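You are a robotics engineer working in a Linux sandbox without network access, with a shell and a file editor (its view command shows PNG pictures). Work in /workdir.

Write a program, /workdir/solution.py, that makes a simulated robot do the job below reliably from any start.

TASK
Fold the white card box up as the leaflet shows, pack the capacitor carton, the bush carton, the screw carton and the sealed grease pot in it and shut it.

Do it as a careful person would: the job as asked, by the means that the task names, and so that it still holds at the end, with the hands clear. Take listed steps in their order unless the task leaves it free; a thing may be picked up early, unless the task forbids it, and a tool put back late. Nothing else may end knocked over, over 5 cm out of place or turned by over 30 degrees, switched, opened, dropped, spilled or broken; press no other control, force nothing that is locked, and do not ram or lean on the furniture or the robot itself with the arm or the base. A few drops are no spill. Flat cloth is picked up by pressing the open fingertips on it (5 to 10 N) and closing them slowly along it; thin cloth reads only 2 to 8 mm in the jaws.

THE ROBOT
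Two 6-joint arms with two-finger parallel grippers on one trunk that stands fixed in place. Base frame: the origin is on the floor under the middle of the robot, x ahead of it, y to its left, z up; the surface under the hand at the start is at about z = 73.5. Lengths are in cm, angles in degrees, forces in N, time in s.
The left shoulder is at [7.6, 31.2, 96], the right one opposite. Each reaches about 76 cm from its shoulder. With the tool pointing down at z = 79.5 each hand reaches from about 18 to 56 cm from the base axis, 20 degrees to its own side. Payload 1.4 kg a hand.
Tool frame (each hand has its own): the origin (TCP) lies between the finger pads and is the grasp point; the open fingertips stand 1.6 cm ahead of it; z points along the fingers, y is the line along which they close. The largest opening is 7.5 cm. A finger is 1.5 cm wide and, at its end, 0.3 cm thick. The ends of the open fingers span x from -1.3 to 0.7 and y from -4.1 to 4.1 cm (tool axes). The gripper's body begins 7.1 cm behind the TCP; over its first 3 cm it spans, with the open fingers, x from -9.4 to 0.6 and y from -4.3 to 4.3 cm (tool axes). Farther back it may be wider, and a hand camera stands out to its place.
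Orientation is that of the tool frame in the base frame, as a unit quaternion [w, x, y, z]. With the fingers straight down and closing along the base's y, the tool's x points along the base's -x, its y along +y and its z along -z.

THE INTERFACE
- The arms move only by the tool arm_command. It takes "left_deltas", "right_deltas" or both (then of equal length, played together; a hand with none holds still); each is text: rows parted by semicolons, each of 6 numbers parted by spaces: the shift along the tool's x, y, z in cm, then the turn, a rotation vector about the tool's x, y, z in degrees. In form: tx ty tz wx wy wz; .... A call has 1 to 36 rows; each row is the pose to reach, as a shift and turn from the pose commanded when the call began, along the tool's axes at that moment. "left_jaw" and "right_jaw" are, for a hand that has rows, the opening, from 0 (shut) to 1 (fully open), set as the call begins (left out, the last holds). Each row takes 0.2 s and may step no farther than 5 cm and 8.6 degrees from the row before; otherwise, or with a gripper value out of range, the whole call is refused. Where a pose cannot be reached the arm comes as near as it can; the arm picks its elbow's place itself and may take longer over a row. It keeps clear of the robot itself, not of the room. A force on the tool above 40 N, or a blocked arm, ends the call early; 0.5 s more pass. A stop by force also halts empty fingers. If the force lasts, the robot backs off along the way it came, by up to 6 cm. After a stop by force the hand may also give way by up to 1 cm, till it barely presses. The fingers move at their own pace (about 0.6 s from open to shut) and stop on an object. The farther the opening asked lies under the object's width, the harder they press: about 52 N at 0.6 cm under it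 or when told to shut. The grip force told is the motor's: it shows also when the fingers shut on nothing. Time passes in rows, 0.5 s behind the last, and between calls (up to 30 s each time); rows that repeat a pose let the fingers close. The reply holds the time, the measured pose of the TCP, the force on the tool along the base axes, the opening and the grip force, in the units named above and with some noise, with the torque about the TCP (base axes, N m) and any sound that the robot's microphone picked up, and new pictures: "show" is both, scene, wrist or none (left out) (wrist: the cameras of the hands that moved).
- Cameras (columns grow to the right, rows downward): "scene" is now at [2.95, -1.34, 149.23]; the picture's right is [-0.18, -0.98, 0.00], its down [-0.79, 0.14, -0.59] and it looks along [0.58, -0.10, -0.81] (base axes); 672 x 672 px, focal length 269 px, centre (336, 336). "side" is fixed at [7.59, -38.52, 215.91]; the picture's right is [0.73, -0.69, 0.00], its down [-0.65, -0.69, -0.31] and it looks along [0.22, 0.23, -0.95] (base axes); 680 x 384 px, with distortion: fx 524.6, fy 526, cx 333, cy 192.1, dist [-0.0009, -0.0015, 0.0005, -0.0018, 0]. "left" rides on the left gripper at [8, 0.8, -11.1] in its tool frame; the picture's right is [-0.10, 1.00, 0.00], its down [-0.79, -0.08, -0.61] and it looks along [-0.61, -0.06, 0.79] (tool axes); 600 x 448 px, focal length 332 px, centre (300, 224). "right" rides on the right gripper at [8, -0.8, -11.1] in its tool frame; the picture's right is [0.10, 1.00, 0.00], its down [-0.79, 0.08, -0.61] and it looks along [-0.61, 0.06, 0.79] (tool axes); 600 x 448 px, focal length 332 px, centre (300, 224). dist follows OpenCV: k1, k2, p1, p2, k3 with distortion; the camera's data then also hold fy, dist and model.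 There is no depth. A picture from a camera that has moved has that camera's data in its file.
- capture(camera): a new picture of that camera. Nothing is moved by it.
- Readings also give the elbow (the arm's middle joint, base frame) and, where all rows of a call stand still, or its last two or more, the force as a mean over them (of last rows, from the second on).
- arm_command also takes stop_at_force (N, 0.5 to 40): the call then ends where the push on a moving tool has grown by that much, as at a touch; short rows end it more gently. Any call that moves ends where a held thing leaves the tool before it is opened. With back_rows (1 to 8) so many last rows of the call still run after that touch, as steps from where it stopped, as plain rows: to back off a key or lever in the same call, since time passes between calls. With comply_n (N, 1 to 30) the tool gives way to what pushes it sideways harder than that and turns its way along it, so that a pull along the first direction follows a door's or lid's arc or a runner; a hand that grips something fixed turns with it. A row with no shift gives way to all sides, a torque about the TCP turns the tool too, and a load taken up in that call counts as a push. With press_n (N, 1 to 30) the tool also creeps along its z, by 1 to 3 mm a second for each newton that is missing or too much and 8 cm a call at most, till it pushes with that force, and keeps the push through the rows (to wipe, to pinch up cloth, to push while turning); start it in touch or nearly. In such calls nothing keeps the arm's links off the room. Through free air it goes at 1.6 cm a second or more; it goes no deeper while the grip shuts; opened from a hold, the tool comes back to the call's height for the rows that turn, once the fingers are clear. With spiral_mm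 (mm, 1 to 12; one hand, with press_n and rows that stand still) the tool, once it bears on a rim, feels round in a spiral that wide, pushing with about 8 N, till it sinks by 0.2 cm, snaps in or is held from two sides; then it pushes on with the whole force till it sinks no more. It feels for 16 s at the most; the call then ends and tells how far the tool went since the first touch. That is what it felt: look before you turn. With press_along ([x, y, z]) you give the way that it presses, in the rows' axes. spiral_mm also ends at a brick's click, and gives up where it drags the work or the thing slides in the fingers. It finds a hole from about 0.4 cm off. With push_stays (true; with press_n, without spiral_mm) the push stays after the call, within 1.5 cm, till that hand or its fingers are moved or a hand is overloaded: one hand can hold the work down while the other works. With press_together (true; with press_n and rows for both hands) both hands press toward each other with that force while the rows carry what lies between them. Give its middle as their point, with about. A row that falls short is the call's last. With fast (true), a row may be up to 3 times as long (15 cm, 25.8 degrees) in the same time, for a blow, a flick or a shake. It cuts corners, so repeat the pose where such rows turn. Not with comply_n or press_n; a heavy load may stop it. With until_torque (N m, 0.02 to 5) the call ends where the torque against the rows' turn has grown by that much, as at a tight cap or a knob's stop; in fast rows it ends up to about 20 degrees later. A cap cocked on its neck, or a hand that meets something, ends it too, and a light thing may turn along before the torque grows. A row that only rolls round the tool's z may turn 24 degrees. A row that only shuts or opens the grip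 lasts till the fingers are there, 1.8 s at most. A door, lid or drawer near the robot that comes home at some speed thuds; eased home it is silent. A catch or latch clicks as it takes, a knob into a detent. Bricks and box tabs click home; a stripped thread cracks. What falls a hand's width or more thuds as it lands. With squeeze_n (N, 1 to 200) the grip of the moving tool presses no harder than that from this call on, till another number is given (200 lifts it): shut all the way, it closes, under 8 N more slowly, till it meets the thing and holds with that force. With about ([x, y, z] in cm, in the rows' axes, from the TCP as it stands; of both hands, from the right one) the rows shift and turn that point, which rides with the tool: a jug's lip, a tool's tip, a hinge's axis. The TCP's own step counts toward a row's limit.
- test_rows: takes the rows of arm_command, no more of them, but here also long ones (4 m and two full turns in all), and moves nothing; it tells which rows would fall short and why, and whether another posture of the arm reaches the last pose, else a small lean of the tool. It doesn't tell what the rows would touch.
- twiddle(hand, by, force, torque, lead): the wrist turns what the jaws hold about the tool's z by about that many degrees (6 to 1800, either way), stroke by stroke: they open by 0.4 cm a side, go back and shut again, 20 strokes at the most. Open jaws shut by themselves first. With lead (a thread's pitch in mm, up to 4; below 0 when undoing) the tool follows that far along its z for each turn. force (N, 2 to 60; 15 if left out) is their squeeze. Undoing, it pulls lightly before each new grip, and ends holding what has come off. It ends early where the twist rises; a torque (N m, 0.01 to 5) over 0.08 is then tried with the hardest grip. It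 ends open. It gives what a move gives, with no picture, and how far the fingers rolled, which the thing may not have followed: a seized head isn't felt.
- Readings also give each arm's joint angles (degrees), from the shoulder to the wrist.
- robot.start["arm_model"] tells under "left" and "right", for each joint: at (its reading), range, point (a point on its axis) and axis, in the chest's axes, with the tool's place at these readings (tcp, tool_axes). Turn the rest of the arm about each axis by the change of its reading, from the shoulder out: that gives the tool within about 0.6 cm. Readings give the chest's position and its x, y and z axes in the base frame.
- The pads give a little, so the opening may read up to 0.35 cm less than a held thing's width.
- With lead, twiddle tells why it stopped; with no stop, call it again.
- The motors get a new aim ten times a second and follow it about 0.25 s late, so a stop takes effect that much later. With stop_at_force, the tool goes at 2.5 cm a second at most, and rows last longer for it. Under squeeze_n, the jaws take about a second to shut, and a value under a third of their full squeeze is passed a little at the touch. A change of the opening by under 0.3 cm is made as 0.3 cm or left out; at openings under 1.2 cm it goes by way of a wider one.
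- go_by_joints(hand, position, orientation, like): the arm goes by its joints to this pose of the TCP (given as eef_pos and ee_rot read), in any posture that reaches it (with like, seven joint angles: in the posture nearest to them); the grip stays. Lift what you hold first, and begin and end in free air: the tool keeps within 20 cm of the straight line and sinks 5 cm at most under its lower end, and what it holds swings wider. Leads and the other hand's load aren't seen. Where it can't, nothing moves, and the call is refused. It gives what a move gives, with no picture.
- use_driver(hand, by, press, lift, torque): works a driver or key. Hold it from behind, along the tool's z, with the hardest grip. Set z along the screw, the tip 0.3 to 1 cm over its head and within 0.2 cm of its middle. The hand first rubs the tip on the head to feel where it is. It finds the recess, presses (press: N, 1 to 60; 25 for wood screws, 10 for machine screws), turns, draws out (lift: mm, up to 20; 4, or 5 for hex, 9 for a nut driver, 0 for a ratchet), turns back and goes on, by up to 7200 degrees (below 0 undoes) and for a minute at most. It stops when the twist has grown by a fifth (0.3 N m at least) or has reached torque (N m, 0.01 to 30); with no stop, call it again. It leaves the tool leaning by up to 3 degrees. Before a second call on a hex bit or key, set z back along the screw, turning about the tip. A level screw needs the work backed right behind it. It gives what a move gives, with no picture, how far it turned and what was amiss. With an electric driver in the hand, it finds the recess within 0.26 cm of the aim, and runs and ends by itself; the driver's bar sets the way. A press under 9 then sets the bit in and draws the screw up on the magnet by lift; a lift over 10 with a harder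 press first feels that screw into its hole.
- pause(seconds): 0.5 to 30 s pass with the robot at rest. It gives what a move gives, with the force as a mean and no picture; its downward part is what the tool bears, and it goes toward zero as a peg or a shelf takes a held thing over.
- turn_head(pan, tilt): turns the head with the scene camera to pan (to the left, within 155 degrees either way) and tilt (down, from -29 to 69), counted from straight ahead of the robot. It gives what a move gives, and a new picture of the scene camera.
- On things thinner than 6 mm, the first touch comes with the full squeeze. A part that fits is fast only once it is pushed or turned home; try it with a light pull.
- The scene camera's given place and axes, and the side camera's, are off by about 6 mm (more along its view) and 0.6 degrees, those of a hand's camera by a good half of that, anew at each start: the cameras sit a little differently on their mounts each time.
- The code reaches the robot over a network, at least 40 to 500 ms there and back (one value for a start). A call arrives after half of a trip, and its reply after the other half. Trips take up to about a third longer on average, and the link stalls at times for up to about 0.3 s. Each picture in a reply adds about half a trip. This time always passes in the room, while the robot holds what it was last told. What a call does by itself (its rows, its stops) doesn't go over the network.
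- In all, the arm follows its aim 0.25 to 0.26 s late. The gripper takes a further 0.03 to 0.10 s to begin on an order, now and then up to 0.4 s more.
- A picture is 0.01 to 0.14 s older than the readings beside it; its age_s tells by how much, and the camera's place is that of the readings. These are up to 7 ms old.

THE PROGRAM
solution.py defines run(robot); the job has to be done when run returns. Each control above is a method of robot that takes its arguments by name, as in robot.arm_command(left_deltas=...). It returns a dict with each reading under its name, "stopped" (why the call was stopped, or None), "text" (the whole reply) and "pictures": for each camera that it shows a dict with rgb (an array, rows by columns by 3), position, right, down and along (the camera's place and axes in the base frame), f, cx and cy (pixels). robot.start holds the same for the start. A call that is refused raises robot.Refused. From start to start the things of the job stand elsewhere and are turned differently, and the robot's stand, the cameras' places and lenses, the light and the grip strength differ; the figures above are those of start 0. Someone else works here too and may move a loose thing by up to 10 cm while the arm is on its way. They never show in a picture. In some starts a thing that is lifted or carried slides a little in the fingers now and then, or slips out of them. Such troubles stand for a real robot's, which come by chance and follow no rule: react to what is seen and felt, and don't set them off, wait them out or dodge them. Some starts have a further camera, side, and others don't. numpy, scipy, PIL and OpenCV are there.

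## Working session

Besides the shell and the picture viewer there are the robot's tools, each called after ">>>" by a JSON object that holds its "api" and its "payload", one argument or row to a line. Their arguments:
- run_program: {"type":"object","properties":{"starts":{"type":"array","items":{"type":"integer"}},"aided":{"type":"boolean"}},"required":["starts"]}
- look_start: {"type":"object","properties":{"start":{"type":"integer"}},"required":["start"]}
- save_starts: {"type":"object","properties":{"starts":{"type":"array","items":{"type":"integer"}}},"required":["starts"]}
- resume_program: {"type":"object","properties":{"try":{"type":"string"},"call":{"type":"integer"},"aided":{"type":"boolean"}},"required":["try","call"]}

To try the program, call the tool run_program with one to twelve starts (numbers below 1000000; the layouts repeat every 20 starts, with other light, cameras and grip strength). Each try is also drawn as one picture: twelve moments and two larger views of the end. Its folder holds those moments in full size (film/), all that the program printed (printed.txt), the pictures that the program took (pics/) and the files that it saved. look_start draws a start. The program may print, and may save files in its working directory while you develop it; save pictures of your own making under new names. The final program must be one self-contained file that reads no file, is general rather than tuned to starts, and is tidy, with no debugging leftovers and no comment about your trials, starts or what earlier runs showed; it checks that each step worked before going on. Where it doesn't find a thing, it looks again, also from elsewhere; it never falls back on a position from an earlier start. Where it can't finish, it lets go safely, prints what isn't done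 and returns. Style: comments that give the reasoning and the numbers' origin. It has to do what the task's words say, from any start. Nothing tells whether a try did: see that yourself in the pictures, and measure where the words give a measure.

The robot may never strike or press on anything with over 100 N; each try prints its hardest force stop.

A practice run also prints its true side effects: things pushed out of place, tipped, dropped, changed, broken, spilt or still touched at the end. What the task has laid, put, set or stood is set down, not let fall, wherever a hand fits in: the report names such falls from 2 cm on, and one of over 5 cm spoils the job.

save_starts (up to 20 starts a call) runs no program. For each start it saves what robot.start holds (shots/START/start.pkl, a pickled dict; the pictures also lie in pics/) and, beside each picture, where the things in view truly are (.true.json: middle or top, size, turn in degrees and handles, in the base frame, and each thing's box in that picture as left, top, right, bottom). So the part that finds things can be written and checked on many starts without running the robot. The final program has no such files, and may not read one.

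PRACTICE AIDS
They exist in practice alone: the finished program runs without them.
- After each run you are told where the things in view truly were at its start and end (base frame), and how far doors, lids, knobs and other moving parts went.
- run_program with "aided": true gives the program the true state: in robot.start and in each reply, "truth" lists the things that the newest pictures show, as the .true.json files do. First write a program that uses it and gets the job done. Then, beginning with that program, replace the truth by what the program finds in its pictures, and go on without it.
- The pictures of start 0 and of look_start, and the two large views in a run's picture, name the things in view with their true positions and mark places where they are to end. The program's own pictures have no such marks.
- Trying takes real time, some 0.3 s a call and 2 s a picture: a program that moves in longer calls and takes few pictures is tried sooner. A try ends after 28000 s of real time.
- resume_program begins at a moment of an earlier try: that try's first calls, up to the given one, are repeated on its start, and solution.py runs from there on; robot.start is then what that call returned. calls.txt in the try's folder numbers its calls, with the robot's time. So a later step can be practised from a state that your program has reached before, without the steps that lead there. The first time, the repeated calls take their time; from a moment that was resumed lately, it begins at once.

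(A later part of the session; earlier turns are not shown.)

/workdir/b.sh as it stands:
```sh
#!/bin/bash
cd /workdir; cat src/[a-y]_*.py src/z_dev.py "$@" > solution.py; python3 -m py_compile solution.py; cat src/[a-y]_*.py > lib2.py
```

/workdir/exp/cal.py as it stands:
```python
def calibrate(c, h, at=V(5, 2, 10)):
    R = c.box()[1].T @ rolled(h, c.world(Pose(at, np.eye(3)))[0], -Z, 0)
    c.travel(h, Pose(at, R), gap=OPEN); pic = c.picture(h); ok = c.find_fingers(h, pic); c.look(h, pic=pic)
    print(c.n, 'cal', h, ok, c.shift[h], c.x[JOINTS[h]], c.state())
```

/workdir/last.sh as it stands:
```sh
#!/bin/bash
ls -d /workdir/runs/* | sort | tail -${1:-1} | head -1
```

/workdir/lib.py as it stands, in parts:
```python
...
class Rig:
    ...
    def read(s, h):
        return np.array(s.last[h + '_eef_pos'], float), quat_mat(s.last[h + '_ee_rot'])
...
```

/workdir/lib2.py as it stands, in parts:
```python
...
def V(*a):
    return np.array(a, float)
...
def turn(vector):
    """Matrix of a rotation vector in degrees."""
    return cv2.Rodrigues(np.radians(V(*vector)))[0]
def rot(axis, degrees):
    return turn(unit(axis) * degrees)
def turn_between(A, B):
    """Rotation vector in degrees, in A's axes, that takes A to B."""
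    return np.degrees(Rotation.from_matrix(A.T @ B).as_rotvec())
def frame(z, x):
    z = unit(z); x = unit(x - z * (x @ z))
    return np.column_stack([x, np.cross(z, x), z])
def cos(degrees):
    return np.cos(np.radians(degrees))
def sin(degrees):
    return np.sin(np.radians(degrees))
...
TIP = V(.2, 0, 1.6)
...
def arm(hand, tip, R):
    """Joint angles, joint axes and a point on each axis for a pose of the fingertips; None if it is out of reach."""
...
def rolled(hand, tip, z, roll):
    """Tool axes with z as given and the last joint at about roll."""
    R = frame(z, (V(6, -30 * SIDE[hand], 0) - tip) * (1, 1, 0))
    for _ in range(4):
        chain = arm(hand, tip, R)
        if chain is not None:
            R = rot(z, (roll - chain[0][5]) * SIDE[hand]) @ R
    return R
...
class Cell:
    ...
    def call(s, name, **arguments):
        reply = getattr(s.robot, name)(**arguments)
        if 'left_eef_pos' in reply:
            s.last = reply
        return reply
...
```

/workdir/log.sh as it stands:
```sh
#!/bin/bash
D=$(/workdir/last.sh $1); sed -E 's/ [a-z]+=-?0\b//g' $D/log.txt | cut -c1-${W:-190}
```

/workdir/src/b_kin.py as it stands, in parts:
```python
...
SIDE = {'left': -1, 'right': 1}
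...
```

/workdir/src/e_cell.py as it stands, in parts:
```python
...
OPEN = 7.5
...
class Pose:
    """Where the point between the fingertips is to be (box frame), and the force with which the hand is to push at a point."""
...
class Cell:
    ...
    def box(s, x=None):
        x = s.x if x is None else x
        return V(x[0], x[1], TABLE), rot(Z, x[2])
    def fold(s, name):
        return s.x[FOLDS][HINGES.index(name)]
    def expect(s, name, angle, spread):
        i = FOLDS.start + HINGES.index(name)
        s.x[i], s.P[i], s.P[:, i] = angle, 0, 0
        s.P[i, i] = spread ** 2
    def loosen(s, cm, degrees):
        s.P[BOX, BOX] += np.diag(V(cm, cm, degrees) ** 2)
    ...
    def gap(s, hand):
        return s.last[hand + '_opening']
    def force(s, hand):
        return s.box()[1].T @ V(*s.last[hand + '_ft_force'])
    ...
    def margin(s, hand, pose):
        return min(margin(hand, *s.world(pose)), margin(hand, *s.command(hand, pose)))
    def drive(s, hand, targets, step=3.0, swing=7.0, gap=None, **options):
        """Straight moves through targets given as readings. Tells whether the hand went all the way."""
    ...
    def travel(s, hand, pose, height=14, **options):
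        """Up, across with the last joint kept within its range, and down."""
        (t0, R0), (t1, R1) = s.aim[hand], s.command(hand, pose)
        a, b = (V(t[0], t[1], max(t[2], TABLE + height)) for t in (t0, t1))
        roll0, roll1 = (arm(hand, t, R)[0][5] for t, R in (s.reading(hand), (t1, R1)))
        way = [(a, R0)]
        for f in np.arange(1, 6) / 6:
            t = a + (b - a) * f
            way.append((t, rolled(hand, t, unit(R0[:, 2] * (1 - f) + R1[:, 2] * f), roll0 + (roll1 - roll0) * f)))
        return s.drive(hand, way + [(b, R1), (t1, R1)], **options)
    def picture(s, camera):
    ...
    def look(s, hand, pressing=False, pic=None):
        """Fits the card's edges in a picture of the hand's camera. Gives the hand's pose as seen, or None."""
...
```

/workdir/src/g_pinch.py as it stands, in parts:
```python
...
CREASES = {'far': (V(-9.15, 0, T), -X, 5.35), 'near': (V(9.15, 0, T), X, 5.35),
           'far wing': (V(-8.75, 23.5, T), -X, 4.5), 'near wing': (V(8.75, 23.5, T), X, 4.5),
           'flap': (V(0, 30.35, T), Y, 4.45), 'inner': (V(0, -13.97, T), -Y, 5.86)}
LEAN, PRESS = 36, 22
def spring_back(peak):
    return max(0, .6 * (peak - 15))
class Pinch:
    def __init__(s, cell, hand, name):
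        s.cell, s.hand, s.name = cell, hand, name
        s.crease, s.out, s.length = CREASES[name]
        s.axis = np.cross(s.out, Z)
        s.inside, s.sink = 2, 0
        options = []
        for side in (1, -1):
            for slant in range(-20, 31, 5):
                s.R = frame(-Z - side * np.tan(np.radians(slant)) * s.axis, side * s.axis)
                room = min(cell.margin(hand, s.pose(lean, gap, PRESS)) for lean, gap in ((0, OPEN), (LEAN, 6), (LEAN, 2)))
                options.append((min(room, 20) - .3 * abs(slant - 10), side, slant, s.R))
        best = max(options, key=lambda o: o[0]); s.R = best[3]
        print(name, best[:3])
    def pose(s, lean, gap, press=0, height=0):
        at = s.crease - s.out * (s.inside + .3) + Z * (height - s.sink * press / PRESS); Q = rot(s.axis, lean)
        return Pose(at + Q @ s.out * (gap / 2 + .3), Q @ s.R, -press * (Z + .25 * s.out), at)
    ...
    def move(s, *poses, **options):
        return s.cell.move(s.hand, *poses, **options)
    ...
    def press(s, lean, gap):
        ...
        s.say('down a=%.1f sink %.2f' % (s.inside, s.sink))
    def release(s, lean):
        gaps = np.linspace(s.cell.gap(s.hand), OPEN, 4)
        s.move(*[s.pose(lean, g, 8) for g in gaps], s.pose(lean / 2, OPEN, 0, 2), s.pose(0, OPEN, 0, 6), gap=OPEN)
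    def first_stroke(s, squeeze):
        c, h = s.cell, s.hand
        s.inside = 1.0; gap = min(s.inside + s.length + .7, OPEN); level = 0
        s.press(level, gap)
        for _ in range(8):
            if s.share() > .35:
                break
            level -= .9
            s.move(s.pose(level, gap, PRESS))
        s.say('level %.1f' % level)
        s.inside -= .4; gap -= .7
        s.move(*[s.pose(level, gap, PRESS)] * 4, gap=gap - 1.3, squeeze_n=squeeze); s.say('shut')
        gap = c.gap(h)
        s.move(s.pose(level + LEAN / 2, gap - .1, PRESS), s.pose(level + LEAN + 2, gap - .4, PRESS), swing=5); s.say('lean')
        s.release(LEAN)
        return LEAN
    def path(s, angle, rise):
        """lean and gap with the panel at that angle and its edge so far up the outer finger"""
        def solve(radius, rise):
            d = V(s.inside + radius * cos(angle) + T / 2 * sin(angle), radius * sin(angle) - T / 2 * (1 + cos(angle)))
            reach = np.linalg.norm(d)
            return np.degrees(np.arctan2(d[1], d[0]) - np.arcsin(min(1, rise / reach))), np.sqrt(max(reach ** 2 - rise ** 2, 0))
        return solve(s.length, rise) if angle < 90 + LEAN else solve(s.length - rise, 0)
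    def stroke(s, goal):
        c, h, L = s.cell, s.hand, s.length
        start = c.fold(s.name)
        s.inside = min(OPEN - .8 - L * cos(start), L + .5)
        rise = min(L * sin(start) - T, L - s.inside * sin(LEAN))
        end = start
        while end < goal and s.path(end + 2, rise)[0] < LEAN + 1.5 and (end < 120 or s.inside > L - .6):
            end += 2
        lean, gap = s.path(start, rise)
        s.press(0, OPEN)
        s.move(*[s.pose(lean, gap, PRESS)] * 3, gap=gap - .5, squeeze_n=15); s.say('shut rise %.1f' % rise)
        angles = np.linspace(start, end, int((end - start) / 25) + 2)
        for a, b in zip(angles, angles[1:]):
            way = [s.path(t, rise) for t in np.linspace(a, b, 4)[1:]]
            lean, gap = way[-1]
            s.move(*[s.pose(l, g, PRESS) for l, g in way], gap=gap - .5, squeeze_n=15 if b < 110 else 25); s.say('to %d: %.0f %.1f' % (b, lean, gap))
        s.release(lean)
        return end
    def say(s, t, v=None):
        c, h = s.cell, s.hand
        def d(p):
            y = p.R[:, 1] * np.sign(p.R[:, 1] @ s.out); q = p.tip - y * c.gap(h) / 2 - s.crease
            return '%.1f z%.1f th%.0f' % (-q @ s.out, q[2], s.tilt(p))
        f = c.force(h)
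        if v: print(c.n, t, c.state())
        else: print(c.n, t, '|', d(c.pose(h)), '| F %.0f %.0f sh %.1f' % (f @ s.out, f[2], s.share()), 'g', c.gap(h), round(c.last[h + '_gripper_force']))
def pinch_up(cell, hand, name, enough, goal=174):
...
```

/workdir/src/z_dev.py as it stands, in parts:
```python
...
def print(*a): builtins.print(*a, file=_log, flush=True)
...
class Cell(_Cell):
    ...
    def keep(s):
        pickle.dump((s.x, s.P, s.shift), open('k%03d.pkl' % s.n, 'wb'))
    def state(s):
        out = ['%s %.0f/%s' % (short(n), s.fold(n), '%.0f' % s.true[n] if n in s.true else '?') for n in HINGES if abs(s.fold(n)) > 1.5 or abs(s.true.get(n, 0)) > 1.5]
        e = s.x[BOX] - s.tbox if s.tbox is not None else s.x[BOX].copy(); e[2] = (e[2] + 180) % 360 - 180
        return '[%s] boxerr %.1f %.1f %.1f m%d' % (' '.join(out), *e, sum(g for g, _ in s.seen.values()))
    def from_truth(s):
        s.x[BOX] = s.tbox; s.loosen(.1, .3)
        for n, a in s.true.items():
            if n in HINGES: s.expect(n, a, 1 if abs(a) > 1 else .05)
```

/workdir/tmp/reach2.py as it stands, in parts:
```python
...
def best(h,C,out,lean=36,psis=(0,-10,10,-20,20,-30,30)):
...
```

View /workdir/tmp/a.png

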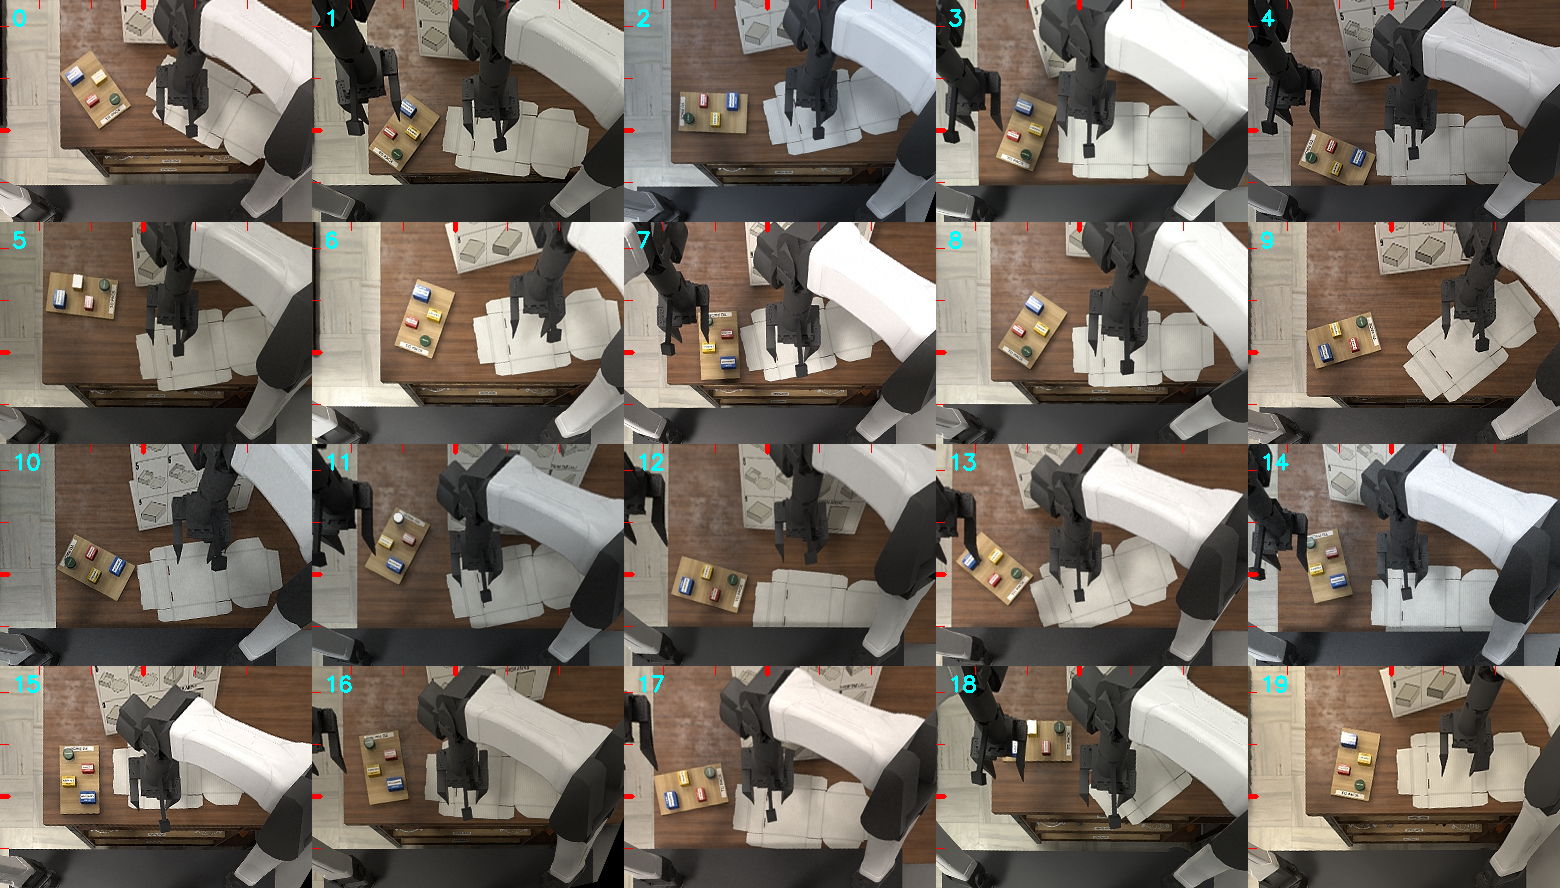

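```bash
cd /workdir && python3 - <<'E'
import re
s=open('src/g_pinch.py').read()
s=s.replace("""        while end < goal and s.path(end + 2, rise)[0] < LEAN + 1.5 and (end < 120 or s.inside > L - .6):
            end += 2""","""        while end < goal and s.path(end + 2, rise)[0] < LEAN + 1.5 and (end < 120 or s.inside > -L * cos(goal) - .5):
            end += 2""")
s=s.replace("""    def release(s, lean):
        gaps = np.linspace(s.cell.gap(s.hand), OPEN, 4)
        s.move(*[s.pose(lean, g, 8) for g in gaps], s.pose(lean / 2, OPEN, 0, 2), s.pose(0, OPEN, 0, 6), gap=OPEN)""",
"""    def release(s, lean, peak):
        gaps = np.linspace(s.cell.gap(s.hand), OPEN, 4)
        way = [s.pose(lean, g, 8) for g in gaps] + [s.pose(lean / 2, OPEN, 0, 2), s.pose(0, OPEN, 0, 7)]
        if spring_back(peak) > 60:
            way.append(Pose(s.crease - 8 * s.out + 7 * Z, s.R))
        s.move(*way, gap=OPEN)""")
s=s.replace("s.release(LEAN)","s.release(LEAN, LEAN)").replace("s.release(lean)","s.release(lean, end)")
s=s.replace("""        s.press(0, OPEN)
""","""        s.move(s.pose(0, OPEN, 0, 7))
        s.press(0, OPEN)
""")
s=s.replace("        print(name, best[:3])\n","")
open('src/g_pinch.py','w').write(s)
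E
cat > src/h_ears.py <<'E'
def upright(cell, hand, tip, lean=V(0, 0, 0), roll=0):
    """A pose whose hand leans from the fingertips by so many degrees toward the given level direction."""
    o, B = cell.box()
    return Pose(tip, B.T @ rolled(hand, o + B @ tip, B @ turn(np.cross(Z, lean)) @ -Z, roll))
def pin(cell, hand, pose, force=22):
    """Holds the card down on the table with the shut fingers."""
    at = lambda height, push: Pose(pose.tip + Z * height, pose.R, -Z * push)
    cell.travel(hand, at(2.5, 0), gap=0)
    cell.move(hand, at(0, 4), at(0, force - 5), step=.6)
    sink = 0
    for _ in range(4):
        error = force - cell.force(hand)[2]
        if abs(error) < 4:
            break
        sink += np.clip(error * .03, -.4, .4)
        cell.move(hand, at(-sink, force - 5))
    print(cell.n, 'pin', hand, cell.force(hand), 'sink %.2f' % sink, cell.pose(hand).tip)
def unpin(cell, hand, pose):
    cell.move(hand, Pose(pose.tip, pose.R, -Z * 4), Pose(pose.tip + Z * 2, pose.R), step=.8)
def fold_ear(cell, hand, wall, end):
    name = wall + ' ' + end
    out, along = CREASES[wall][1], (-Y if end == 'front' else Y)
    height = 2.6
    hinge = out * (9.15 + 3.6 / np.tan(np.radians(cell.fold(wall)))) + along * 8.33 + Z * height
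    finger = lambda angle, radius: hinge + radius * (along * cos(angle) - out * sin(angle))
    centre = lambda angle, radius: finger(angle, radius) + out * (OPEN / 2 + .3)
    start = min(cell.fold(name), 0) - 35
    way = [centre(a, 3.9) for a in np.linspace(start, 130, 9)]
    clamp = hinge - along * 3 - out * .9
    R = max((frame(-Z + slant * along, side * along) for side in (1, -1) for slant in (0, -.15, .15)),
            key=lambda R: min(20, *(cell.margin(hand, Pose(p, R)) for p in way + [clamp])) + 20 * abs(R[2, 2]) + 2 * R[:, 0] @ along)
    cell.travel(hand, Pose(way[0] + Z * 5.5, R), height=9, gap=OPEN)
    cell.loosen(.2, .5); cell.look(hand); print(cell.n, name, 'before', cell.state(), R[:, 0])
    cell.move(hand, *[Pose(p, R) for p in way], step=1.5); print(cell.n, 'swept', cell.force(hand), cell.state())
    cell.move(hand, *[Pose(way[-1] + (clamp - way[-1]) * f, R) for f in (.3, .6, .9, 1, 1, 1)], gap=1.4, squeeze_n=8)
    print(cell.n, 'clamp', cell.force(hand), cell.gap(hand), cell.state())
    cell.move(hand, *[Pose(p, R) for p in (clamp - out * .5, way[-1])], gap=OPEN)
    cell.move(hand, Pose(way[-1] + Z * 6, R), Pose(out * 5 + along * 3 + Z * 9, R))
    cell.expect(name, 85, 12); cell.expect(wall, cell.fold(wall), 4); cell.loosen(.3, 1)
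    cell.look(hand); print(cell.n, 'after', cell.state())
E
cat > exp/p3.py <<'E'
def run(robot):
    c = Cell(robot); c.from_truth()
    calibrate(c, 'right')
    pinch_up(c, 'right', 'far', 70, 138)
    pinch_up(c, 'right', 'near', 70, 138)
    c.keep()
    for wall, x in (('near', -5), ('far', 5)):
        p = upright(c, 'left', V(x, -17.5, T), -22 * Y)
        pin(c, 'left', p)
        for end in ('back', 'front'):
            fold_ear(c, 'right', wall, end)
        unpin(c, 'left', p)
        c.travel('right', upright(c, 'right', V(0, 12, 12)))
E
./b.sh exp/cal.py exp/p3.py
```

```text
(no output)
```

>>> {"api": "run_program", "payload": {
  "starts": [5],
  "aided": true
}}

```text
start 5: the program ran to its end; ended at 234 s after 148 calls; force stops 0; side effects: none; picture: runs/029_start5/film.png
truly, at the start (base frame, cm): white card box middle [41.6, -18.5, 73.6], turned -171.0 degrees; capacitor carton middle [58.9, 30.7, 75.8], turned -7.0 degrees; white card box inside top [41.6, -18.7, 73.8], turned -171.0 degrees; bush carton middle [65.2, 24.0, 75.7], turned -7.0 degrees; screw carton middle [57.6, 19.8, 75.6], turned -7.0 degrees; sealed grease pot middle [64.0, 14.0, 75.7], turned -7.0 degrees; white card box right front ear middle [28.1, -9.2, 73.6], turned to -0.0 degrees (shut 90.0, open 0.0); white card box front wall middle [39.8, -7.3, 73.6], turned to -0.0 degrees (shut 90.0, open 0.0); white card box wall top middle [39.3, -4.4, 73.6], turned to -0.0 degrees (shut 90.0, open 0.0); white card box inner wall middle [38.9, -1.5, 73.6], turned to -0.0 degrees (shut 90.0, open 0.0); white card box right side middle [29.9, -20.4, 73.6], turned to 0.0 degrees (shut 90.0, open 0.0); white card box left front ear middle [51.4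, -5.6, 73.6], turned to -0.0 degrees (shut 90.0, open 0.0); white card box left side middle [53.2, -16.7, 73.6], turned to 0.0 degrees (shut 90.0, open 0.0); white card box right back ear middle [31.7, -31.5, 73.6], turned to 0.0 degrees (shut 90.0, open 0.0); white card box back wall middle [43.3, -29.7, 73.6], turned to -0.0 degrees (shut 90.0, open 0.0); white card box left back ear middle [55.0, -27.8, 73.6], turned to 0.0 degrees (shut 90.0, open 0.0)
truly, at the end (base frame, cm): white card box middle [38.9, -19.7, 73.7], turned -174.0 degrees; capacitor carton middle [58.9, 30.7, 75.8], turned -7.0 degrees; white card box inside top [38.9, -19.8, 73.8], turned -174.0 degrees; bush carton middle [65.2, 24.0, 75.7], turned -7.0 degrees; screw carton middle [57.6, 19.8, 75.6], turned -7.0 degrees; sealed grease pot middle [64.0, 14.0, 75.7], turned -7.0 degrees; white card box inner wall middle [37.1, -2.5, 73.6], turned to 0.1 degrees (shut 90.0, open 0.0); white card box wall top middle [37.4, -5.4, 73.7], turned to -0.1 degrees (shut 90.0, open 0.0); white card box front wall middle [37.7, -8.4, 73.7], turned to 0.0 degrees (shut 90.0, open 0.0); white card box right front ear middle [27.3, -9.6, 75.9], turned to -1.1 degrees (shut 90.0, open 0.0); white card box left back ear middle [49.7, -29.9, 76.2], turned to 1.4 degrees (shut 90.0, open 0.0); white card box back wall middle [40.1, -30.9, 73.7], turned to -0.0 degrees (shut 90.0, open 0.0); white card box right back ear middle [31.8, -29.6, 77.4], turned to 74.1 degrees (shut 90.0, open 0.0); white card box left front ear middle [47.4, -7.5, 76.2], turned to 0.1 degrees (shut 90.0, open 0.0); white card box lid middle [41.2, -41.7, 73.6], turned to 0.0 degrees (shut 90.0, open 0.0); white card box left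 side middle [48.6, -18.7, 76.2], turned to 76.8 degrees (shut 90.0, open 0.0)
truly, parts that move: white card box right front ear turns from 90 (shut) to 0 (open) degrees: -0 at the start, -2.3 to -0 on the way, -1.1 at the end; white card box front wall turns from 90 (shut) to 0 (open) degrees: -0 at the start, -0 to 0.2 on the way, 0 at the end; white card box wall top turns from 90 (shut) to 0 (open) degrees: -0 at the start, -0.2 to -0 on the way, -0.1 at the end; white card box inner wall turns from 90 (shut) to 0 (open) degrees: -0 at the start, -0 to 0.2 on the way, 0.1 at the end; white card box right side turns from 90 (shut) to 0 (open) degrees: 0 at the start, 0 to 135.8 on the way, 59.6 at the end; white card box left front ear turns from 90 (shut) to 0 (open) degrees: -0 at the start, -8.4 to 0.2 on the way, 0.1 at the end; white card box left side turns from 90 (shut) to 0 (open) degrees: 0 at the start, 0 to 139.3 on the way, 76.8 at the end; white card box right back ear turns from 90 (shut) to 0 (open) degrees: 0 at the start, -2.3 to 137.2 on the way, 74.1 at the end
```

```bash
cd /workdir && W=170 ./log.sh
```

```text
2 cal right True [ 0.11  0.36 -0.25] [-0.6  -0.78  0.55 -0.45 -0.46  1.47] [] boxerr 0.1 0.0 0.0 m185
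4 hover [] boxerr 0.1 -0.1 -0.1 m135
6 down a=1.0 sink 0.00 | 2.0 z-0.3 th-2 | F 5 27 sh 0.1 g 7.06 0
8 level -1.8 | 1.9 z-0.3 th-4 | F -3 26 sh 1.0 g 7.06 0
9 shut | 1.3 z-0.3 th-3 | F 7 27 sh 0.1 g 6.26 16
10 lean | 1.2 z-0.5 th35 | F 5 21 sh 0.3 g 5.29 3
12 free [far 17/17] boxerr 0.2 -0.1 -0.6 m127
15 down a=1.6 sink 0.00 | 2.5 z-0.2 th-2 | F 6 27 sh 0.0 g 7.45 0
16 shut rise 1.3 | 2.6 z-0.3 th-2 | F 6 27 sh 0.1 g 7.06 14
17 to 41: 18 6.4 | 2.9 z-0.7 th16 | F 3 26 sh 0.2 g 6.59 9
18 to 65: 37 6.0 | 2.6 z-0.8 th35 | F 7 19 sh 0.5 g 5.62 6
20 free [far 31/31] boxerr 0.2 -0.1 -0.3 m124
23 down a=2.1 sink 0.00 | 3.0 z-0.2 th-2 | F 7 27 sh 0.0 g 7.42 0
24 shut rise 2.5 | 3.1 z-0.3 th-2 | F 2 28 sh 0.1 g 6.3 2
25 to 49: 12 6.4 | 3.4 z-0.5 th9 | F 4 27 sh 0.1 g 5.98 0
26 to 67: 25 5.9 | 3.6 z-0.8 th22 | F 4 27 sh 0.0 g 5.36 0
27 to 85: 37 5.3 | 3.6 z-0.9 th34 | F -4 30 sh 0.2 g 4.82 0
29 free [far 47/47] boxerr 0.1 -0.1 -0.3 m127
32 down a=3.0 sink 0.00 | 3.9 z-0.2 th-2 | F 7 28 sh 0.1 g 7.45 0
33 shut rise 3.6 | 4.0 z-0.3 th-2 | F 7 27 sh 0.1 g 6.44 0
34 to 71: 14 5.9 | 4.4 z-0.6 th11 | F 4 26 sh 0.1 g 5.47 0
35 to 95: 25 4.6 | 4.5 z-0.8 th22 | F 1 28 sh 0.1 g 4.1 0
36 to 120: 33 2.8 | 4.4 z-0.8 th30 | F -1 27 sh 0.3 g 2.48 1
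38 free [far 66/66] boxerr 0.2 0.1 0.0 m102
41 down a=4.5 sink 0.00 | 5.5 z-0.2 th-2 | F 7 28 sh 0.1 g 7.42 0
42 shut rise 2.7 | 6.0 z-0.6 th12 | F 2 26 sh 0.2 g 7.42 0
43 to 90: 26 6.4 | 6.0 z-0.7 th22 | F 2 27 sh 0.1 g 5.9 0
44 to 115: 33 4.6 | 6.0 z-0.8 th30 | F -2 30 sh 0.2 g 4.07 0
45 to 139: 33 3.1 | 4.9 z-0.4 th32 | F 1 18 sh 1.6 g 2.63 5
47 free [far 61/58] boxerr 0.1 0.1 -0.1 m104
50 down a=4.1 sink 0.00 | 5.1 z-0.3 th-2 | F 7 29 sh 0.0 g 7.45 0
51 shut rise 2.9 | 5.4 z-0.5 th9 | F 4 27 sh 0.1 g 7.09 0
52 to 80: 21 6.6 | 5.6 z-0.7 th18 | F 3 26 sh 0.1 g 6.08 0
53 to 100: 29 5.4 | 5.7 z-0.8 th25 | F -3 29 sh 0.3 g 4.97 0
54 to 119: 34 3.9 | 5.6 z-0.8 th30 | F -1 25 sh 0.4 g 3.24 0
55 to 139: 33 2.8 | 5.0 z-0.6 th32 | F -0 20 sh 1.2 g 2.38 5
57 free [far 77/77] boxerr 0.1 0.0 0.5 m106
59 hover [far 77/77] boxerr 0.0 0.0 0.5 m69
62 down a=1.0 sink 0.09 | 1.0 z-0.1 th0 | F 6 28 sh -0.0 g 7.02 0
70 level -7.2 | 0.9 z-0.2 th-7 | F 6 26 sh -0.1 g 7.06 0
71 shut | 0.9 z-0.2 th-8 | F 6 24 sh -0.1 g 6.12 17
72 lean | 0.7 z0.1 th30 | F -0 20 sh 0.0 g 5.29 6
74 free [near 14/18 far 77/77] boxerr 0.0 0.0 0.7 m65
78 down a=1.5 sink 0.21 | 1.4 z-0.2 th0 | F 5 28 sh -0.1 g 7.45 0
79 shut rise 1.0 | 1.4 z-0.2 th-0 | F 6 28 sh 0.0 g 6.44 17
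80 to 37: 18 6.5 | 1.6 z-0.0 th18 | F 4 28 sh 0.0 g 6.16 10
81 to 60: 36 6.1 | 1.7 z0.1 th36 | F 5 24 sh 0.0 g 5.62 0
83 free [near 30/29 far 77/77] boxerr 0.1 0.1 0.8 m67
86 down a=2.1 sink 0.00 | 2.1 z-0.1 th0 | F 4 26 sh -0.0 g 7.45 0
87 shut rise 2.4 | 2.0 z-0.1 th0 | F 5 23 sh -0.0 g 6.62 10
88 to 47: 12 6.4 | 2.0 z-0.0 th12 | F 5 24 sh 0.0 g 6.08 8
89 to 64: 24 6.0 | 2.0 z0.1 th24 | F 7 21 sh -0.1 g 5.54 0
90 to 82: 36 5.4 | 2.1 z0.1 th36 | F 6 20 sh 0.2 g 4.97 0
92 free [near 42/39 far 77/77] boxerr 0.0 0.1 0.5 m82
95 down a=2.7 sink 0.00 | 2.6 z-0.1 th0 | F 3 24 sh -0.0 g 7.42 0
96 shut rise 3.3 | 2.6 z-0.1 th0 | F 4 26 sh 0.0 g 6.41 0
97 to 64: 14 6.1 | 2.7 z0.0 th13 | F 7 22 sh -0.1 g 5.72 0
98 to 87: 26 5.1 | 2.8 z0.1 th25 | F 7 22 sh -0.1 g 4.68 0
99 to 109: 37 3.8 | 2.9 z0.1 th37 | F 2 21 sh 0.2 g 3.56 0
101 free [near 55/54 far 77/77] boxerr -0.1 0.1 0.6 m116
105 down a=3.6 sink 0.11 | 3.6 z-0.1 th0 | F 7 27 sh -0.1 g 7.45 0
106 shut rise 3.2 | 3.6 z-0.1 th7 | F 6 25 sh -0.0 g 6.73 0
107 to 75: 18 6.4 | 3.7 z-0.0 th17 | F 5 24 sh -0.0 g 5.98 0
108 to 96: 27 5.1 | 3.8 z0.1 th26 | F 4 23 sh -0.1 g 4.54 0
109 to 117: 33 3.6 | 3.8 z0.1 th32 | F 4 25 sh 0.0 g 3.17 0
110 to 138: 33 2.5 | 3.6 z0.1 th33 | F -3 22 sh 1.1 g 2.12 5
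112 free [near 71/69 far 77/77] boxerr 0.0 -0.1 0.4 m121
114 pin left [-1.31 -0.47 20.5 ] sink 0.00 [ -4.56 -17.95   0.  ]
116 near back before [near 71/69 far 77/77] boxerr 0.0 -0.2 0.8 m121 [ 0.   -0.99  0.15]
117 swept [-2.86  2.07 -1.2 ] [near 71/67 nb 0/136 far 77/77] boxerr 0.0 -0.2 0.8 m121
118 clamp [ 2.62 -1.72  1.3 ] 4.68 [near 71/62 nb 0/137 far 77/77] boxerr 0.0 -0.2 0.8 m121
121 after [near 64/60 nb 75/74 far 77/77] boxerr -0.1 -0.2 0.6 m89
   ! 122  ["right hand out of reach, approached as far as the arm can: row 14 (row 14: the arm would meet the robot's body; short by 0.8 cm and 0.0 degrees)"]
123 near front before [near 64/60 nb 75/74 far 77/77] boxerr -0.2 -0.1 0.6 m108 [ 0.   -0.99  0.15]
   ! 124  ["right hand out of reach, approached as far as the arm can: row 1 (row 1: the arm would meet the robot's body; short by 1.2 cm and 0.0 degrees)"]
124 swept [-3.34  0.12  0.8 ] [near 64/60 nb 75/74 far 77/77] boxerr -0.2 -0.1 0.6 m108
125 clamp [-3.75  0.6  -1.1 ] 3.49 [near 64/60 nb 75/74 far 77/77] boxerr -0.2 -0.1 0.6 m108
128 after [near 64/60 nf 85/-1 nb 75/74 far 77/77] boxerr -0.0 -0.1 0.7 m76
132 pin left [ 1.24 -4.2  22.7 ] sink 0.00 [  5.38 -18.07   0.09]
   ! 133  ['right hand out of reach, approached as far as the arm can: row 19 (row 19: joint 4 at its end (1 is at the shoulder); short by 0.5 cm and 7.0 degrees)']
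134 far back before [near 63/60 nf 85/-1 nb 75/74 far 76/77] boxerr 0.2 -0.2 0.5 m122 [0.   0.99 0.15]
135 swept [6.13 2.32 2.3 ] [near 63/60 nf 85/-1 nb 75/74 far 76/110] boxerr 0.7 0.1 1.5 m122
136 clamp [-8.12  0.08 -0.7 ] 1.73 [near 63/60 nf 85/-1 nb 75/74 far 76/104] boxerr 0.9 0.2 2.5 m122
139 after [near 63/60 nf 85/-1 nb 75/74 far 81/77 fb 85/1] boxerr 1.4 0.4 4.3 m33
   ! 140  ['right hand out of reach, approached as far as the arm can: row 17 (row 17: joint 4 at its end (1 is at the shoulder); short by 0.9 cm and 3.0 degrees)']
141 far front before [near 63/60 nf 85/-1 nb 76/74 far 81/77 fb 84/1] boxerr 1.5 0.2 3.8 m38 [ 0.   -0.99  0.15]
   ! 142  ['right hand out of reach, approached as far as the arm can: row 2 (row 2: joint 4 at its end (1 is at the shoulder); short by 0.8 cm and 7.0 degrees)']
142 swept [3.06 0.69 1.8 ] [near 63/60 nf 85/-1 nb 76/74 far 81/77 fb 84/1] boxerr 1.5 0.2 3.8 m38
143 clamp [-8.25 -1.31 -2.8 ] 1.51 [near 63/60 nf 85/-1 nb 76/74 far 81/79 fb 84/1] boxerr 1.5 0.2 3.8 m38
146 after [near 63/60 nf 85/-1 nb 76/74 far 81/77 ff 85/0 fb 84/1] boxerr 1.5 0.2 3.8 m9
```

```bash
cd /workdir && python3 - <<'E'
s=open('src/g_pinch.py').read()
s=s.replace("[s.pose(lean / 2, OPEN, 0, 2), s.pose(0, OPEN, 0, 7)]","[s.pose(lean, OPEN, 0, 3.5), s.pose(0, OPEN, 0, 7)]")
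s=s.replace("s.inside = min(OPEN - .8 - L * cos(start), L + .5)","s.inside = min(OPEN - (.8 if start < 50 else 1.1) - L * cos(start), L + .5)")
open('src/g_pinch.py','w').write(s)
s=open('src/b_kin.py').read()
s+='''def eased(hand, tip, R):
    """The same axes, leant toward or away from the arm's base no more than it takes to bring them within reach."""
    across = np.cross(Z, (tip - V(6, -30 * SIDE[hand], 0)) * (1, 1, 0))
    return max((rot(across, lean) @ R for lean in sorted(range(-40, 41, 4), key=abs)), key=lambda Q: min(margin(hand, tip, Q), 6))
'''
open('src/b_kin.py','w').write(s)
s=open('src/e_cell.py').read()
s=s.replace("return s.drive(hand, way + [(b, R1), (t1, R1)], **options)","return s.drive(hand, [(t, eased(hand, t, R)) for t, R in way + [(b, R1)]] + [(t1, R1)], **options)")
open('src/e_cell.py','w').write(s)
s=open('src/z_dev.py').read()
s=s.replace("pickle.dump((s.x, s.P, s.shift), open('k%03d.pkl' % s.n, 'wb'))","""pickle.dump((s.x, s.P, s.shift, s.aim), open('k%03d.pkl' % s.n, 'wb'))
    def load(s, run, n):
        s.x, s.P, s.shift, s.aim = pickle.loads(KEPT); s.n = n""")
open('src/z_dev.py','w').write(s)
s=open('src/h_ears.py').read()
s=s[:s.index('def fold_ear')]+'''def fold_ear(cell, hand, wall, end):
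    name = wall + ' ' + end
    out, along = CREASES[wall][1], (-Y if end == 'front' else Y)
    gap = 5.5
    hinge = out * (9.15 + 3.6 / np.tan(np.radians(cell.fold(wall)))) + along * 8.33 + Z * 2.6
    last = out * (9.2 - gap / 2) + along * 5.6 + Z * 2.6
    fingers = [hinge + 3.9 * (along * cos(a) - out * sin(a)) for a in np.linspace(min(cell.fold(name), 0) - 42, 100, 8)] + [last]
    def pose(finger, R):
        Q = rot(np.cross(out, Z), np.clip((finger @ out - 7) * 3, 0, 16))
        return Pose(finger + Q @ out * gap / 2, Q @ R)
    R = max((frame(-Z + slant * along, side * along) for side in (1, -1) for slant in (0, -.15, .15)),
            key=lambda R: min(15, *(cell.margin(hand, pose(p, R)) for p in fingers)) + 200 * abs(R[2, 2]) + 2 * R[:, 0] @ along)
    cell.travel(hand, pose(fingers[0] + Z * 4.5, R), height=9, gap=gap, squeeze_n=15)
    cell.loosen(.2, .5); cell.look(hand); print(cell.n, name, 'before', cell.state(), R[:, 0])
    cell.move(hand, *[pose(p, R) for p in fingers], step=1.5); print(cell.n, 'swept', cell.force(hand), cell.state())
    cell.move(hand, *[pose(last, R)] * 5, gap=1.0)
    print(cell.n, 'clamp', cell.force(hand), cell.gap(hand), cell.state())
    cell.move(hand, *[pose(last, R)] * 4, pose(last + Z * 6, R), Pose(out * 4 + along * 3 + Z * 9, R), gap=gap)
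    cell.expect(name, 85, 12); cell.expect(wall, cell.fold(wall), 4); cell.loosen(.3, 1)
    cell.look(hand); print(cell.n, 'after', cell.state(), cell.seen[name])
'''
open('src/h_ears.py','w').write(s)
E
cat > r.sh <<'E'
#!/bin/bash
# r.sh <run prefix> <call> files... : build a solution that resumes with the estimate kept at that call
cd /workdir; D=$(ls -d runs/$1*); N=$2; shift; shift
python3 - <<P
import pickle
open('tmp/kept.py','w').write('KEPT = %r\nRESUME = $N\n' % open('$D/k%03d.pkl' % $N,'rb').read())
P
./b.sh tmp/kept.py "$@"
E
chmod +x r.sh
sed -i 's/    def load(s, run, n):/    def load(s):/; s/pickle.loads(KEPT); s.n = n/pickle.loads(KEPT); s.n = RESUME/' src/z_dev.py
sed -i "s/^        else: print(c.n, t, '|'/        elif VERBOSE: print(c.n, t, '|'/" src/g_pinch.py; echo "VERBOSE = False" >> src/z_dev.py
echo "    c.keep()" >> exp/p3.py
./b.sh exp/cal.py exp/p3.py
```

```text
(no output)
```

>>> {"api": "run_program", "payload": {
  "starts": [5],
  "aided": true
}}

```text
start 5: the program ran to its end; ended at 229 s after 143 calls; force stops 0; side effects: kitbox inner is still touched; picture: runs/030_start5/film.png
truly, at the start (base frame, cm): white card box middle [41.6, -18.5, 73.6], turned -171.0 degrees; capacitor carton middle [58.9, 30.7, 75.8], turned -7.0 degrees; white card box inside top [41.6, -18.7, 73.8], turned -171.0 degrees; bush carton middle [65.2, 24.0, 75.7], turned -7.0 degrees; screw carton middle [57.6, 19.8, 75.6], turned -7.0 degrees; sealed grease pot middle [64.0, 14.0, 75.7], turned -7.0 degrees; white card box right front ear middle [28.1, -9.2, 73.6], turned to -0.0 degrees (shut 90.0, open 0.0); white card box front wall middle [39.8, -7.3, 73.6], turned to -0.0 degrees (shut 90.0, open 0.0); white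 card box wall top middle [39.3, -4.4, 73.6], turned to -0.0 degrees (shut 90.0, open 0.0); white card box inner wall middle [38.9, -1.5, 73.6], turned to -0.0 degrees (shut 90.0, open 0.0); white card box right side middle [29.9, -20.4, 73.6], turned to 0.0 degrees (shut 90.0, open 0.0); white card box left front ear middle [51.4, -5.6, 73.6], turned to -0.0 degrees (shut 90.0, open 0.0); white card box left side middle [53.2, -16.7, 73.6], turned to 0.0 degrees (shut 90.0, open 0.0); white card box right back ear middle [31.7, -31.5, 73.6], turned to 0.0 degrees (shut 90.0, open 0.0); white card box back wall middle [43.3, -29.7, 73.6], turned to -0.0 degrees (shut 90.0, open 0.0); white card box left back ear middle [55.0, -27.8, 73.6], turned to 0.0 degrees (shut 90.0, open 0.0)
truly, at the end (base frame, cm): white card box middle [41.0, -19.5, 73.7], turned -170.0 degrees; capacitor carton middle [58.9, 30.7, 75.8], turned -7.0 degrees; white card box inside top [41.1, -19.7, 73.8], turned -170.0 degrees; bush carton middle [65.2, 24.0, 75.7], turned -7.0 degrees; screw carton middle [57.6, 19.8, 75.6], turned -7.0 degrees; sealed grease pot middle [64.0, 14.0, 75.7], turned -7.0 degrees; white card box inner wall middle [38.2, -2.5, 73.6], turned to 0.0 degrees (shut 90.0, open 0.0); white card box wall top middle [38.7, -5.4, 73.6], turned to -0.0 degrees (shut 90.0, open 0.0); white card box right front ear middle [27.8, -10.4, 74.9], turned to 0.1 degrees (shut 90.0, open 0.0); white card box front wall middle [39.1, -8.4, 73.7], turned to -0.0 degrees (shut 90.0, open 0.0); white card box back wall middle [42.9, -30.7, 73.7], turned to -0.0 degrees (shut 90.0, open 0.0); white card box lid middle [44.7, -41.4, 73.7], turned to 0.0 degrees (shut 90.0, open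 0.0); white card box right back ear middle [31.6, -32.6, 74.9], turned to 0.1 degrees (shut 90.0, open 0.0); white card box left back ear middle [54.5, -28.7, 74.3], turned to 0.6 degrees (shut 90.0, open 0.0); white card box left front ear middle [50.7, -6.5, 74.2], turned to 0.3 degrees (shut 90.0, open 0.0); white card box right side middle [29.7, -21.5, 74.9], turned to 27.2 degrees (shut 90.0, open 0.0)
truly, parts that move: white card box right front ear turns from 90 (shut) to 0 (open) degrees: -0 at the start, -0 to 0.1 on the way, 0.1 at the end; white card box front wall turns from 90 (shut) to 0 (open) degrees: -0 at the start, -0.1 to 0.3 on the way, -0 at the end; white card box wall top turns from 90 (shut) to 0 (open) degrees: -0 at the start, -0.1 to -0 on the way, -0 at the end; white card box inner wall turns from 90 (shut) to 0 (open) degrees: -0 at the start, -0 to 0.1 on the way, 0 at the end; white card box right side turns from 90 (shut) to 0 (open) degrees: 0 at the start, -0.1 to 62 on the way, 27.2 at the end; white card box left front ear turns from 90 (shut) to 0 (open) degrees: -0 at the start, -0 to 0.4 on the way, 0.3 at the end; white card box left side turns from 90 (shut) to 0 (open) degrees: 0 at the start, 0 to 44.5 on the way, 12.5 at the end; white card box right back ear turns from 90 (shut) to 0 (open) degrees: 0 at the start, 0 to 0.2 on the way, 0.1 at the end
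```

```bash
cd /workdir && W=170 ./log.sh
```

```text
2 cal right True [ 0.1   0.31 -0.31] [-0.52 -0.79  0.54 -0.45 -0.39  1.56] [] boxerr 0.1 0.0 0.0 m187
4 hover [] boxerr 0.1 -0.1 -0.1 m135
12 free [far 18/18] boxerr 0.3 -0.1 0.4 m126
   ! 18 stopped in row 3 (right hand): the held thing left the tool; the commanded pose is now the []
20 free [far 33/32] boxerr 0.4 -0.0 -0.1 m118
32 free [far 49/13] boxerr 1.6 0.3 0.2 m62
44 free [far 74/12] boxerr 1.3 0.4 -0.3 m75
61 free [near 13/17 far 72/12] boxerr 0.5 0.2 0.3 m38
70 free [near 22/17 far 72/12] boxerr -0.0 0.0 -0.2 m43
79 free [near 33/17 far 72/12] boxerr 0.1 0.1 -0.1 m37
89 free [near 44/20 far 72/12] boxerr -0.1 0.0 0.6 m37
100 free [near 63/28 far 71/12] boxerr -0.3 -0.1 -0.6 m53
111 free [near 75/28 far 71/12] boxerr -1.8 -0.3 0.3 m32
113 pin left [ 1.05 -3.14 22.3 ] sink 0.00 [ -4.6  -17.99  -0.02]
115 near back before [near 75/28 far 71/12] boxerr -1.8 -0.3 0.3 m11 [0. 1. 0.]
116 swept [0.91 0.55 0.  ] [near 75/28 far 71/12] boxerr -1.8 -0.3 0.3 m11
117 clamp [-0.06 -0.9   0.  ] 1.04 [near 75/28 far 71/12] boxerr -1.8 -0.3 0.3 m11
119 after [near 75/28 nb 85/0 far 71/12] boxerr -0.7 -0.1 0.1 m47 (0, 24)
121 near front before [near 76/28 nb 85/0 far 72/12] boxerr -0.3 0.0 -0.3 m36 [ 0.    0.99 -0.15]
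122 swept [-3.47 -1.34 -1.3 ] [near 76/27 nb 85/0 far 72/12] boxerr -0.3 0.0 -0.3 m36
123 clamp [-1.05 -0.23 -0.4 ] 1.04 [near 76/27 nb 85/0 far 72/12] boxerr -0.3 0.0 -0.3 m36
125 after [near 76/27 nf 88/0 nb 85/0 far 75/12] boxerr -0.1 0.1 0.0 m67 (1, 17)
129 pin left [ 0.98 -3.63 24.1 ] sink 0.00 [  5.4  -18.02   0.06]
131 far back before [near 76/27 nf 88/0 nb 85/0 far 75/12] boxerr -0.3 0.0 0.0 m21 [0. 1. 0.]
132 swept [ 3.02 -0.13  0.2 ] [near 76/27 nf 88/0 nb 85/0 far 75/12] boxerr -0.3 0.0 0.0 m21
133 clamp [1.63 0.02 1.  ] 1.01 [near 76/27 nf 88/0 nb 85/0 far 75/12] boxerr -0.3 0.0 0.0 m21
135 after [near 76/27 nf 87/0 nb 85/0 far 75/12 fb 85/1] boxerr 0.0 -0.1 -0.1 m50 (0, 23)
   ! 136  ['right hand out of reach, approached as far as the arm can: row 24 (row 24: the arm would meet the other arm; short by 0.7 cm and 8.0 degrees)']
137 far front before [near 76/27 nf 87/0 nb 85/0 far 76/12 fb 87/1] boxerr 0.1 -0.2 0.1 m45 [ 0. -1.  0.]
   ! 138  ['right hand out of reach, approached as far as the arm can: row 1 (row 1: the arm would meet the other arm; short by 0.9 cm and 6.0 degrees)']
138 swept [-5.63  2.02  0.5 ] [near 76/27 nf 87/0 nb 85/0 far 76/12 fb 87/1] boxerr 0.1 -0.2 0.1 m45
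   ! 139  ['right hand out of reach, approached as far as the arm can: row 1 (row 1: the arm would meet the other arm; short by 0.7 cm and 6.0 degrees)']
139 clamp [2.37 1.91 0.8 ] 3.38 [near 76/27 nf 87/0 nb 85/0 far 76/12 fb 87/1] boxerr 0.1 -0.2 0.1 m45
   ! 140  ['right hand out of reach, approached as far as the arm can: row 1 (row 1: the arm would meet the other arm; short by 0.8 cm and 6.0 degrees)']
141 after [near 76/27 nf 87/0 nb 85/0 far 76/12 ff 82/0 fb 86/1] boxerr 0.4 -0.1 -0.6 m57 (1, 20)
   ! 142  ['left hand out of reach, approached as far as the arm can: row 1 (row 1: the arm would meet the other arm; short by 0.6 cm and 1.0 degrees)']
```

```bash
cd /workdir && D=$(./last.sh); ls $D | head -50 | tr '\n' ' '; echo; sed -n 15,22p $D/calls.txt | cut -c1-420; python3 - <<'E'
import pickle,glob,numpy as np
exec(open('lib2.py').read())
np.set_printoptions(precision=2,suppress=True,linewidth=200)
for f in sorted(glob.glob('runs/030_start5/s*.pkl')):
    d=pickle.load(open(f,'rb')); k=pickle.load(open(f.replace('/s0','/k0').replace('/s1','/k1'),'rb'))
    h=d['hand']; w,x,y,z=d['last'][h+'_ee_rot']; R=Rotation.from_quat([x,y,z,w]).as_matrix(); t=V(*d['last'][h+'_eef_pos'])+R@TIP
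    ta,Ra=k[3][h]
    a,b=arm(h,t,R),arm(h,ta,Ra)
    print(f[-8:-4],t-ta,turn_between(Ra,R),a[0]-b[0] if a and b else None)
E
```

```text
calls.txt film film.png k002.pkl k004.pkl k012.pkl k020.pkl k032.pkl k044.pkl k046.pkl k061.pkl k070.pkl k079.pkl k089.pkl k100.pkl k111.pkl k115.pkl k119.pkl k121.pkl k125.pkl k131.pkl k135.pkl k137.pkl k141.pkl k143.pkl log.txt pics printed.txt s002.pkl s004.pkl s012.pkl s020.pkl s032.pkl s044.pkl s046.pkl s061.pkl s070.pkl s079.pkl s089.pkl s100.pkl s111.pkl s115.pkl s119.pkl s121.pkl s125.pkl s131.pkl s135.pkl s137.pkl s141.pkl solution.py 
15 24.2 s arm_command
16 25.4 s arm_command
17 27.2 s arm_command
18 29.3 s arm_command
19 32.7 s arm_command
20 32.8 s capture
21 33.9 s arm_command
22 35.1 s arm_command
s002 [ 0.01 -0.08  0.05] [ 0.05 -0.34  0.25] [-0.14 -0.39  0.4  -0.35  0.05  0.11]
s004 [ 0.06 -0.01  0.16] [0.16 0.05 0.05] [-0.01 -0.11 -0.17  0.12  0.06  0.06]
s012 [-0.04  0.02  0.05] [-0.15  0.27  0.09] [ 0.13  0.16 -0.4   0.4   0.25  0.18]
s020 [-0.95 -0.22 -1.11] [-3.14 -0.04  0.91] [-0.06  2.17 -1.43  2.42 -0.39  0.29]
s032 [-0.95 -0.3  -1.01] [-3.43 -0.43  0.85] [-0.29  2.27 -1.7   2.91 -0.73 -0.05]
s044 [-0.95 -0.21 -0.44] [-3.39 -0.53  0.46] [-0.24  1.6  -1.29  3.12 -0.84 -0.39]
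s046 [-0.9  -0.11  0.43] [-3.24 -0.5   0.55] [-0.16  0.6  -1.79  4.4  -0.97 -0.19]
s061 [-0.89 -0.05  0.33] [-3.44 -0.79  0.72] [-0.29  0.99 -1.91  4.29 -1.31 -0.18]
s070 [-0.87 -0.06  0.29] [-3.32 -0.96  0.61] [-0.42  0.95 -1.78  4.11 -1.42 -0.42]
s079 [-0.89 -0.11  0.41] [-3.38 -0.99  0.82] [-0.59  0.76 -1.89  4.47 -1.5  -0.38]
s089 [-0.86 -0.1   0.32] [-3.37 -0.83  0.91] [-0.47  1.   -1.89  4.24 -1.33 -0.16]
s100 [-1.02 -0.12 -0.19] [-3.4  -0.95  0.76] [-0.32  1.28 -1.28  3.39 -1.29 -0.17]
s111 [-0.96 -0.06 -0.28] [-3.2  -0.71  0.71] [-0.15  1.35 -1.17  2.99 -1.08 -0.01]
s115 [-0.99  0.02  0.5 ] [-3.43 -0.54  0.14] [ 0.18  0.9  -1.27  3.84 -0.14  0.4 ]
s119 [-0.82 -0.15 -0.09] [-3.37 -0.3   0.12] [-0.2   1.43 -1.58  3.44 -0.79 -0.1 ]
s121 [-0.76 -0.15  0.69] [-3.16 -0.25  0.22] [-0.31  0.51 -1.59  3.83 -1.84 -0.88]
s125 [-0.81 -0.05 -0.18] [-3.37 -0.51  0.7 ] [-0.22  1.61 -1.74  3.34 -1.35 -0.01]
s131 [-0.93 -0.22 -1.38] [-3.54 -0.28  0.54] [-0.12  2.27 -1.72  3.01 -0.05  0.37]
s135 [-0.83 -0.17 -0.73] [-3.34 -0.43  0.08] [-0.22  1.95 -1.37  2.69 -0.8  -0.17]
s137 [0. 0. 0.] [0. 0. 0.] [0. 0. 0. 0. 0. 0.]
s141 [0. 0. 0.] [0. 0. 0.] [0. 0. 0. 0. 0. 0.]
```

```bash
cd /workdir && cat > solution.py <<'E'
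def run(robot):
    print(robot.start['stopped']); print(robot.start['text'][:900])
E
```

```text
(no output)
```

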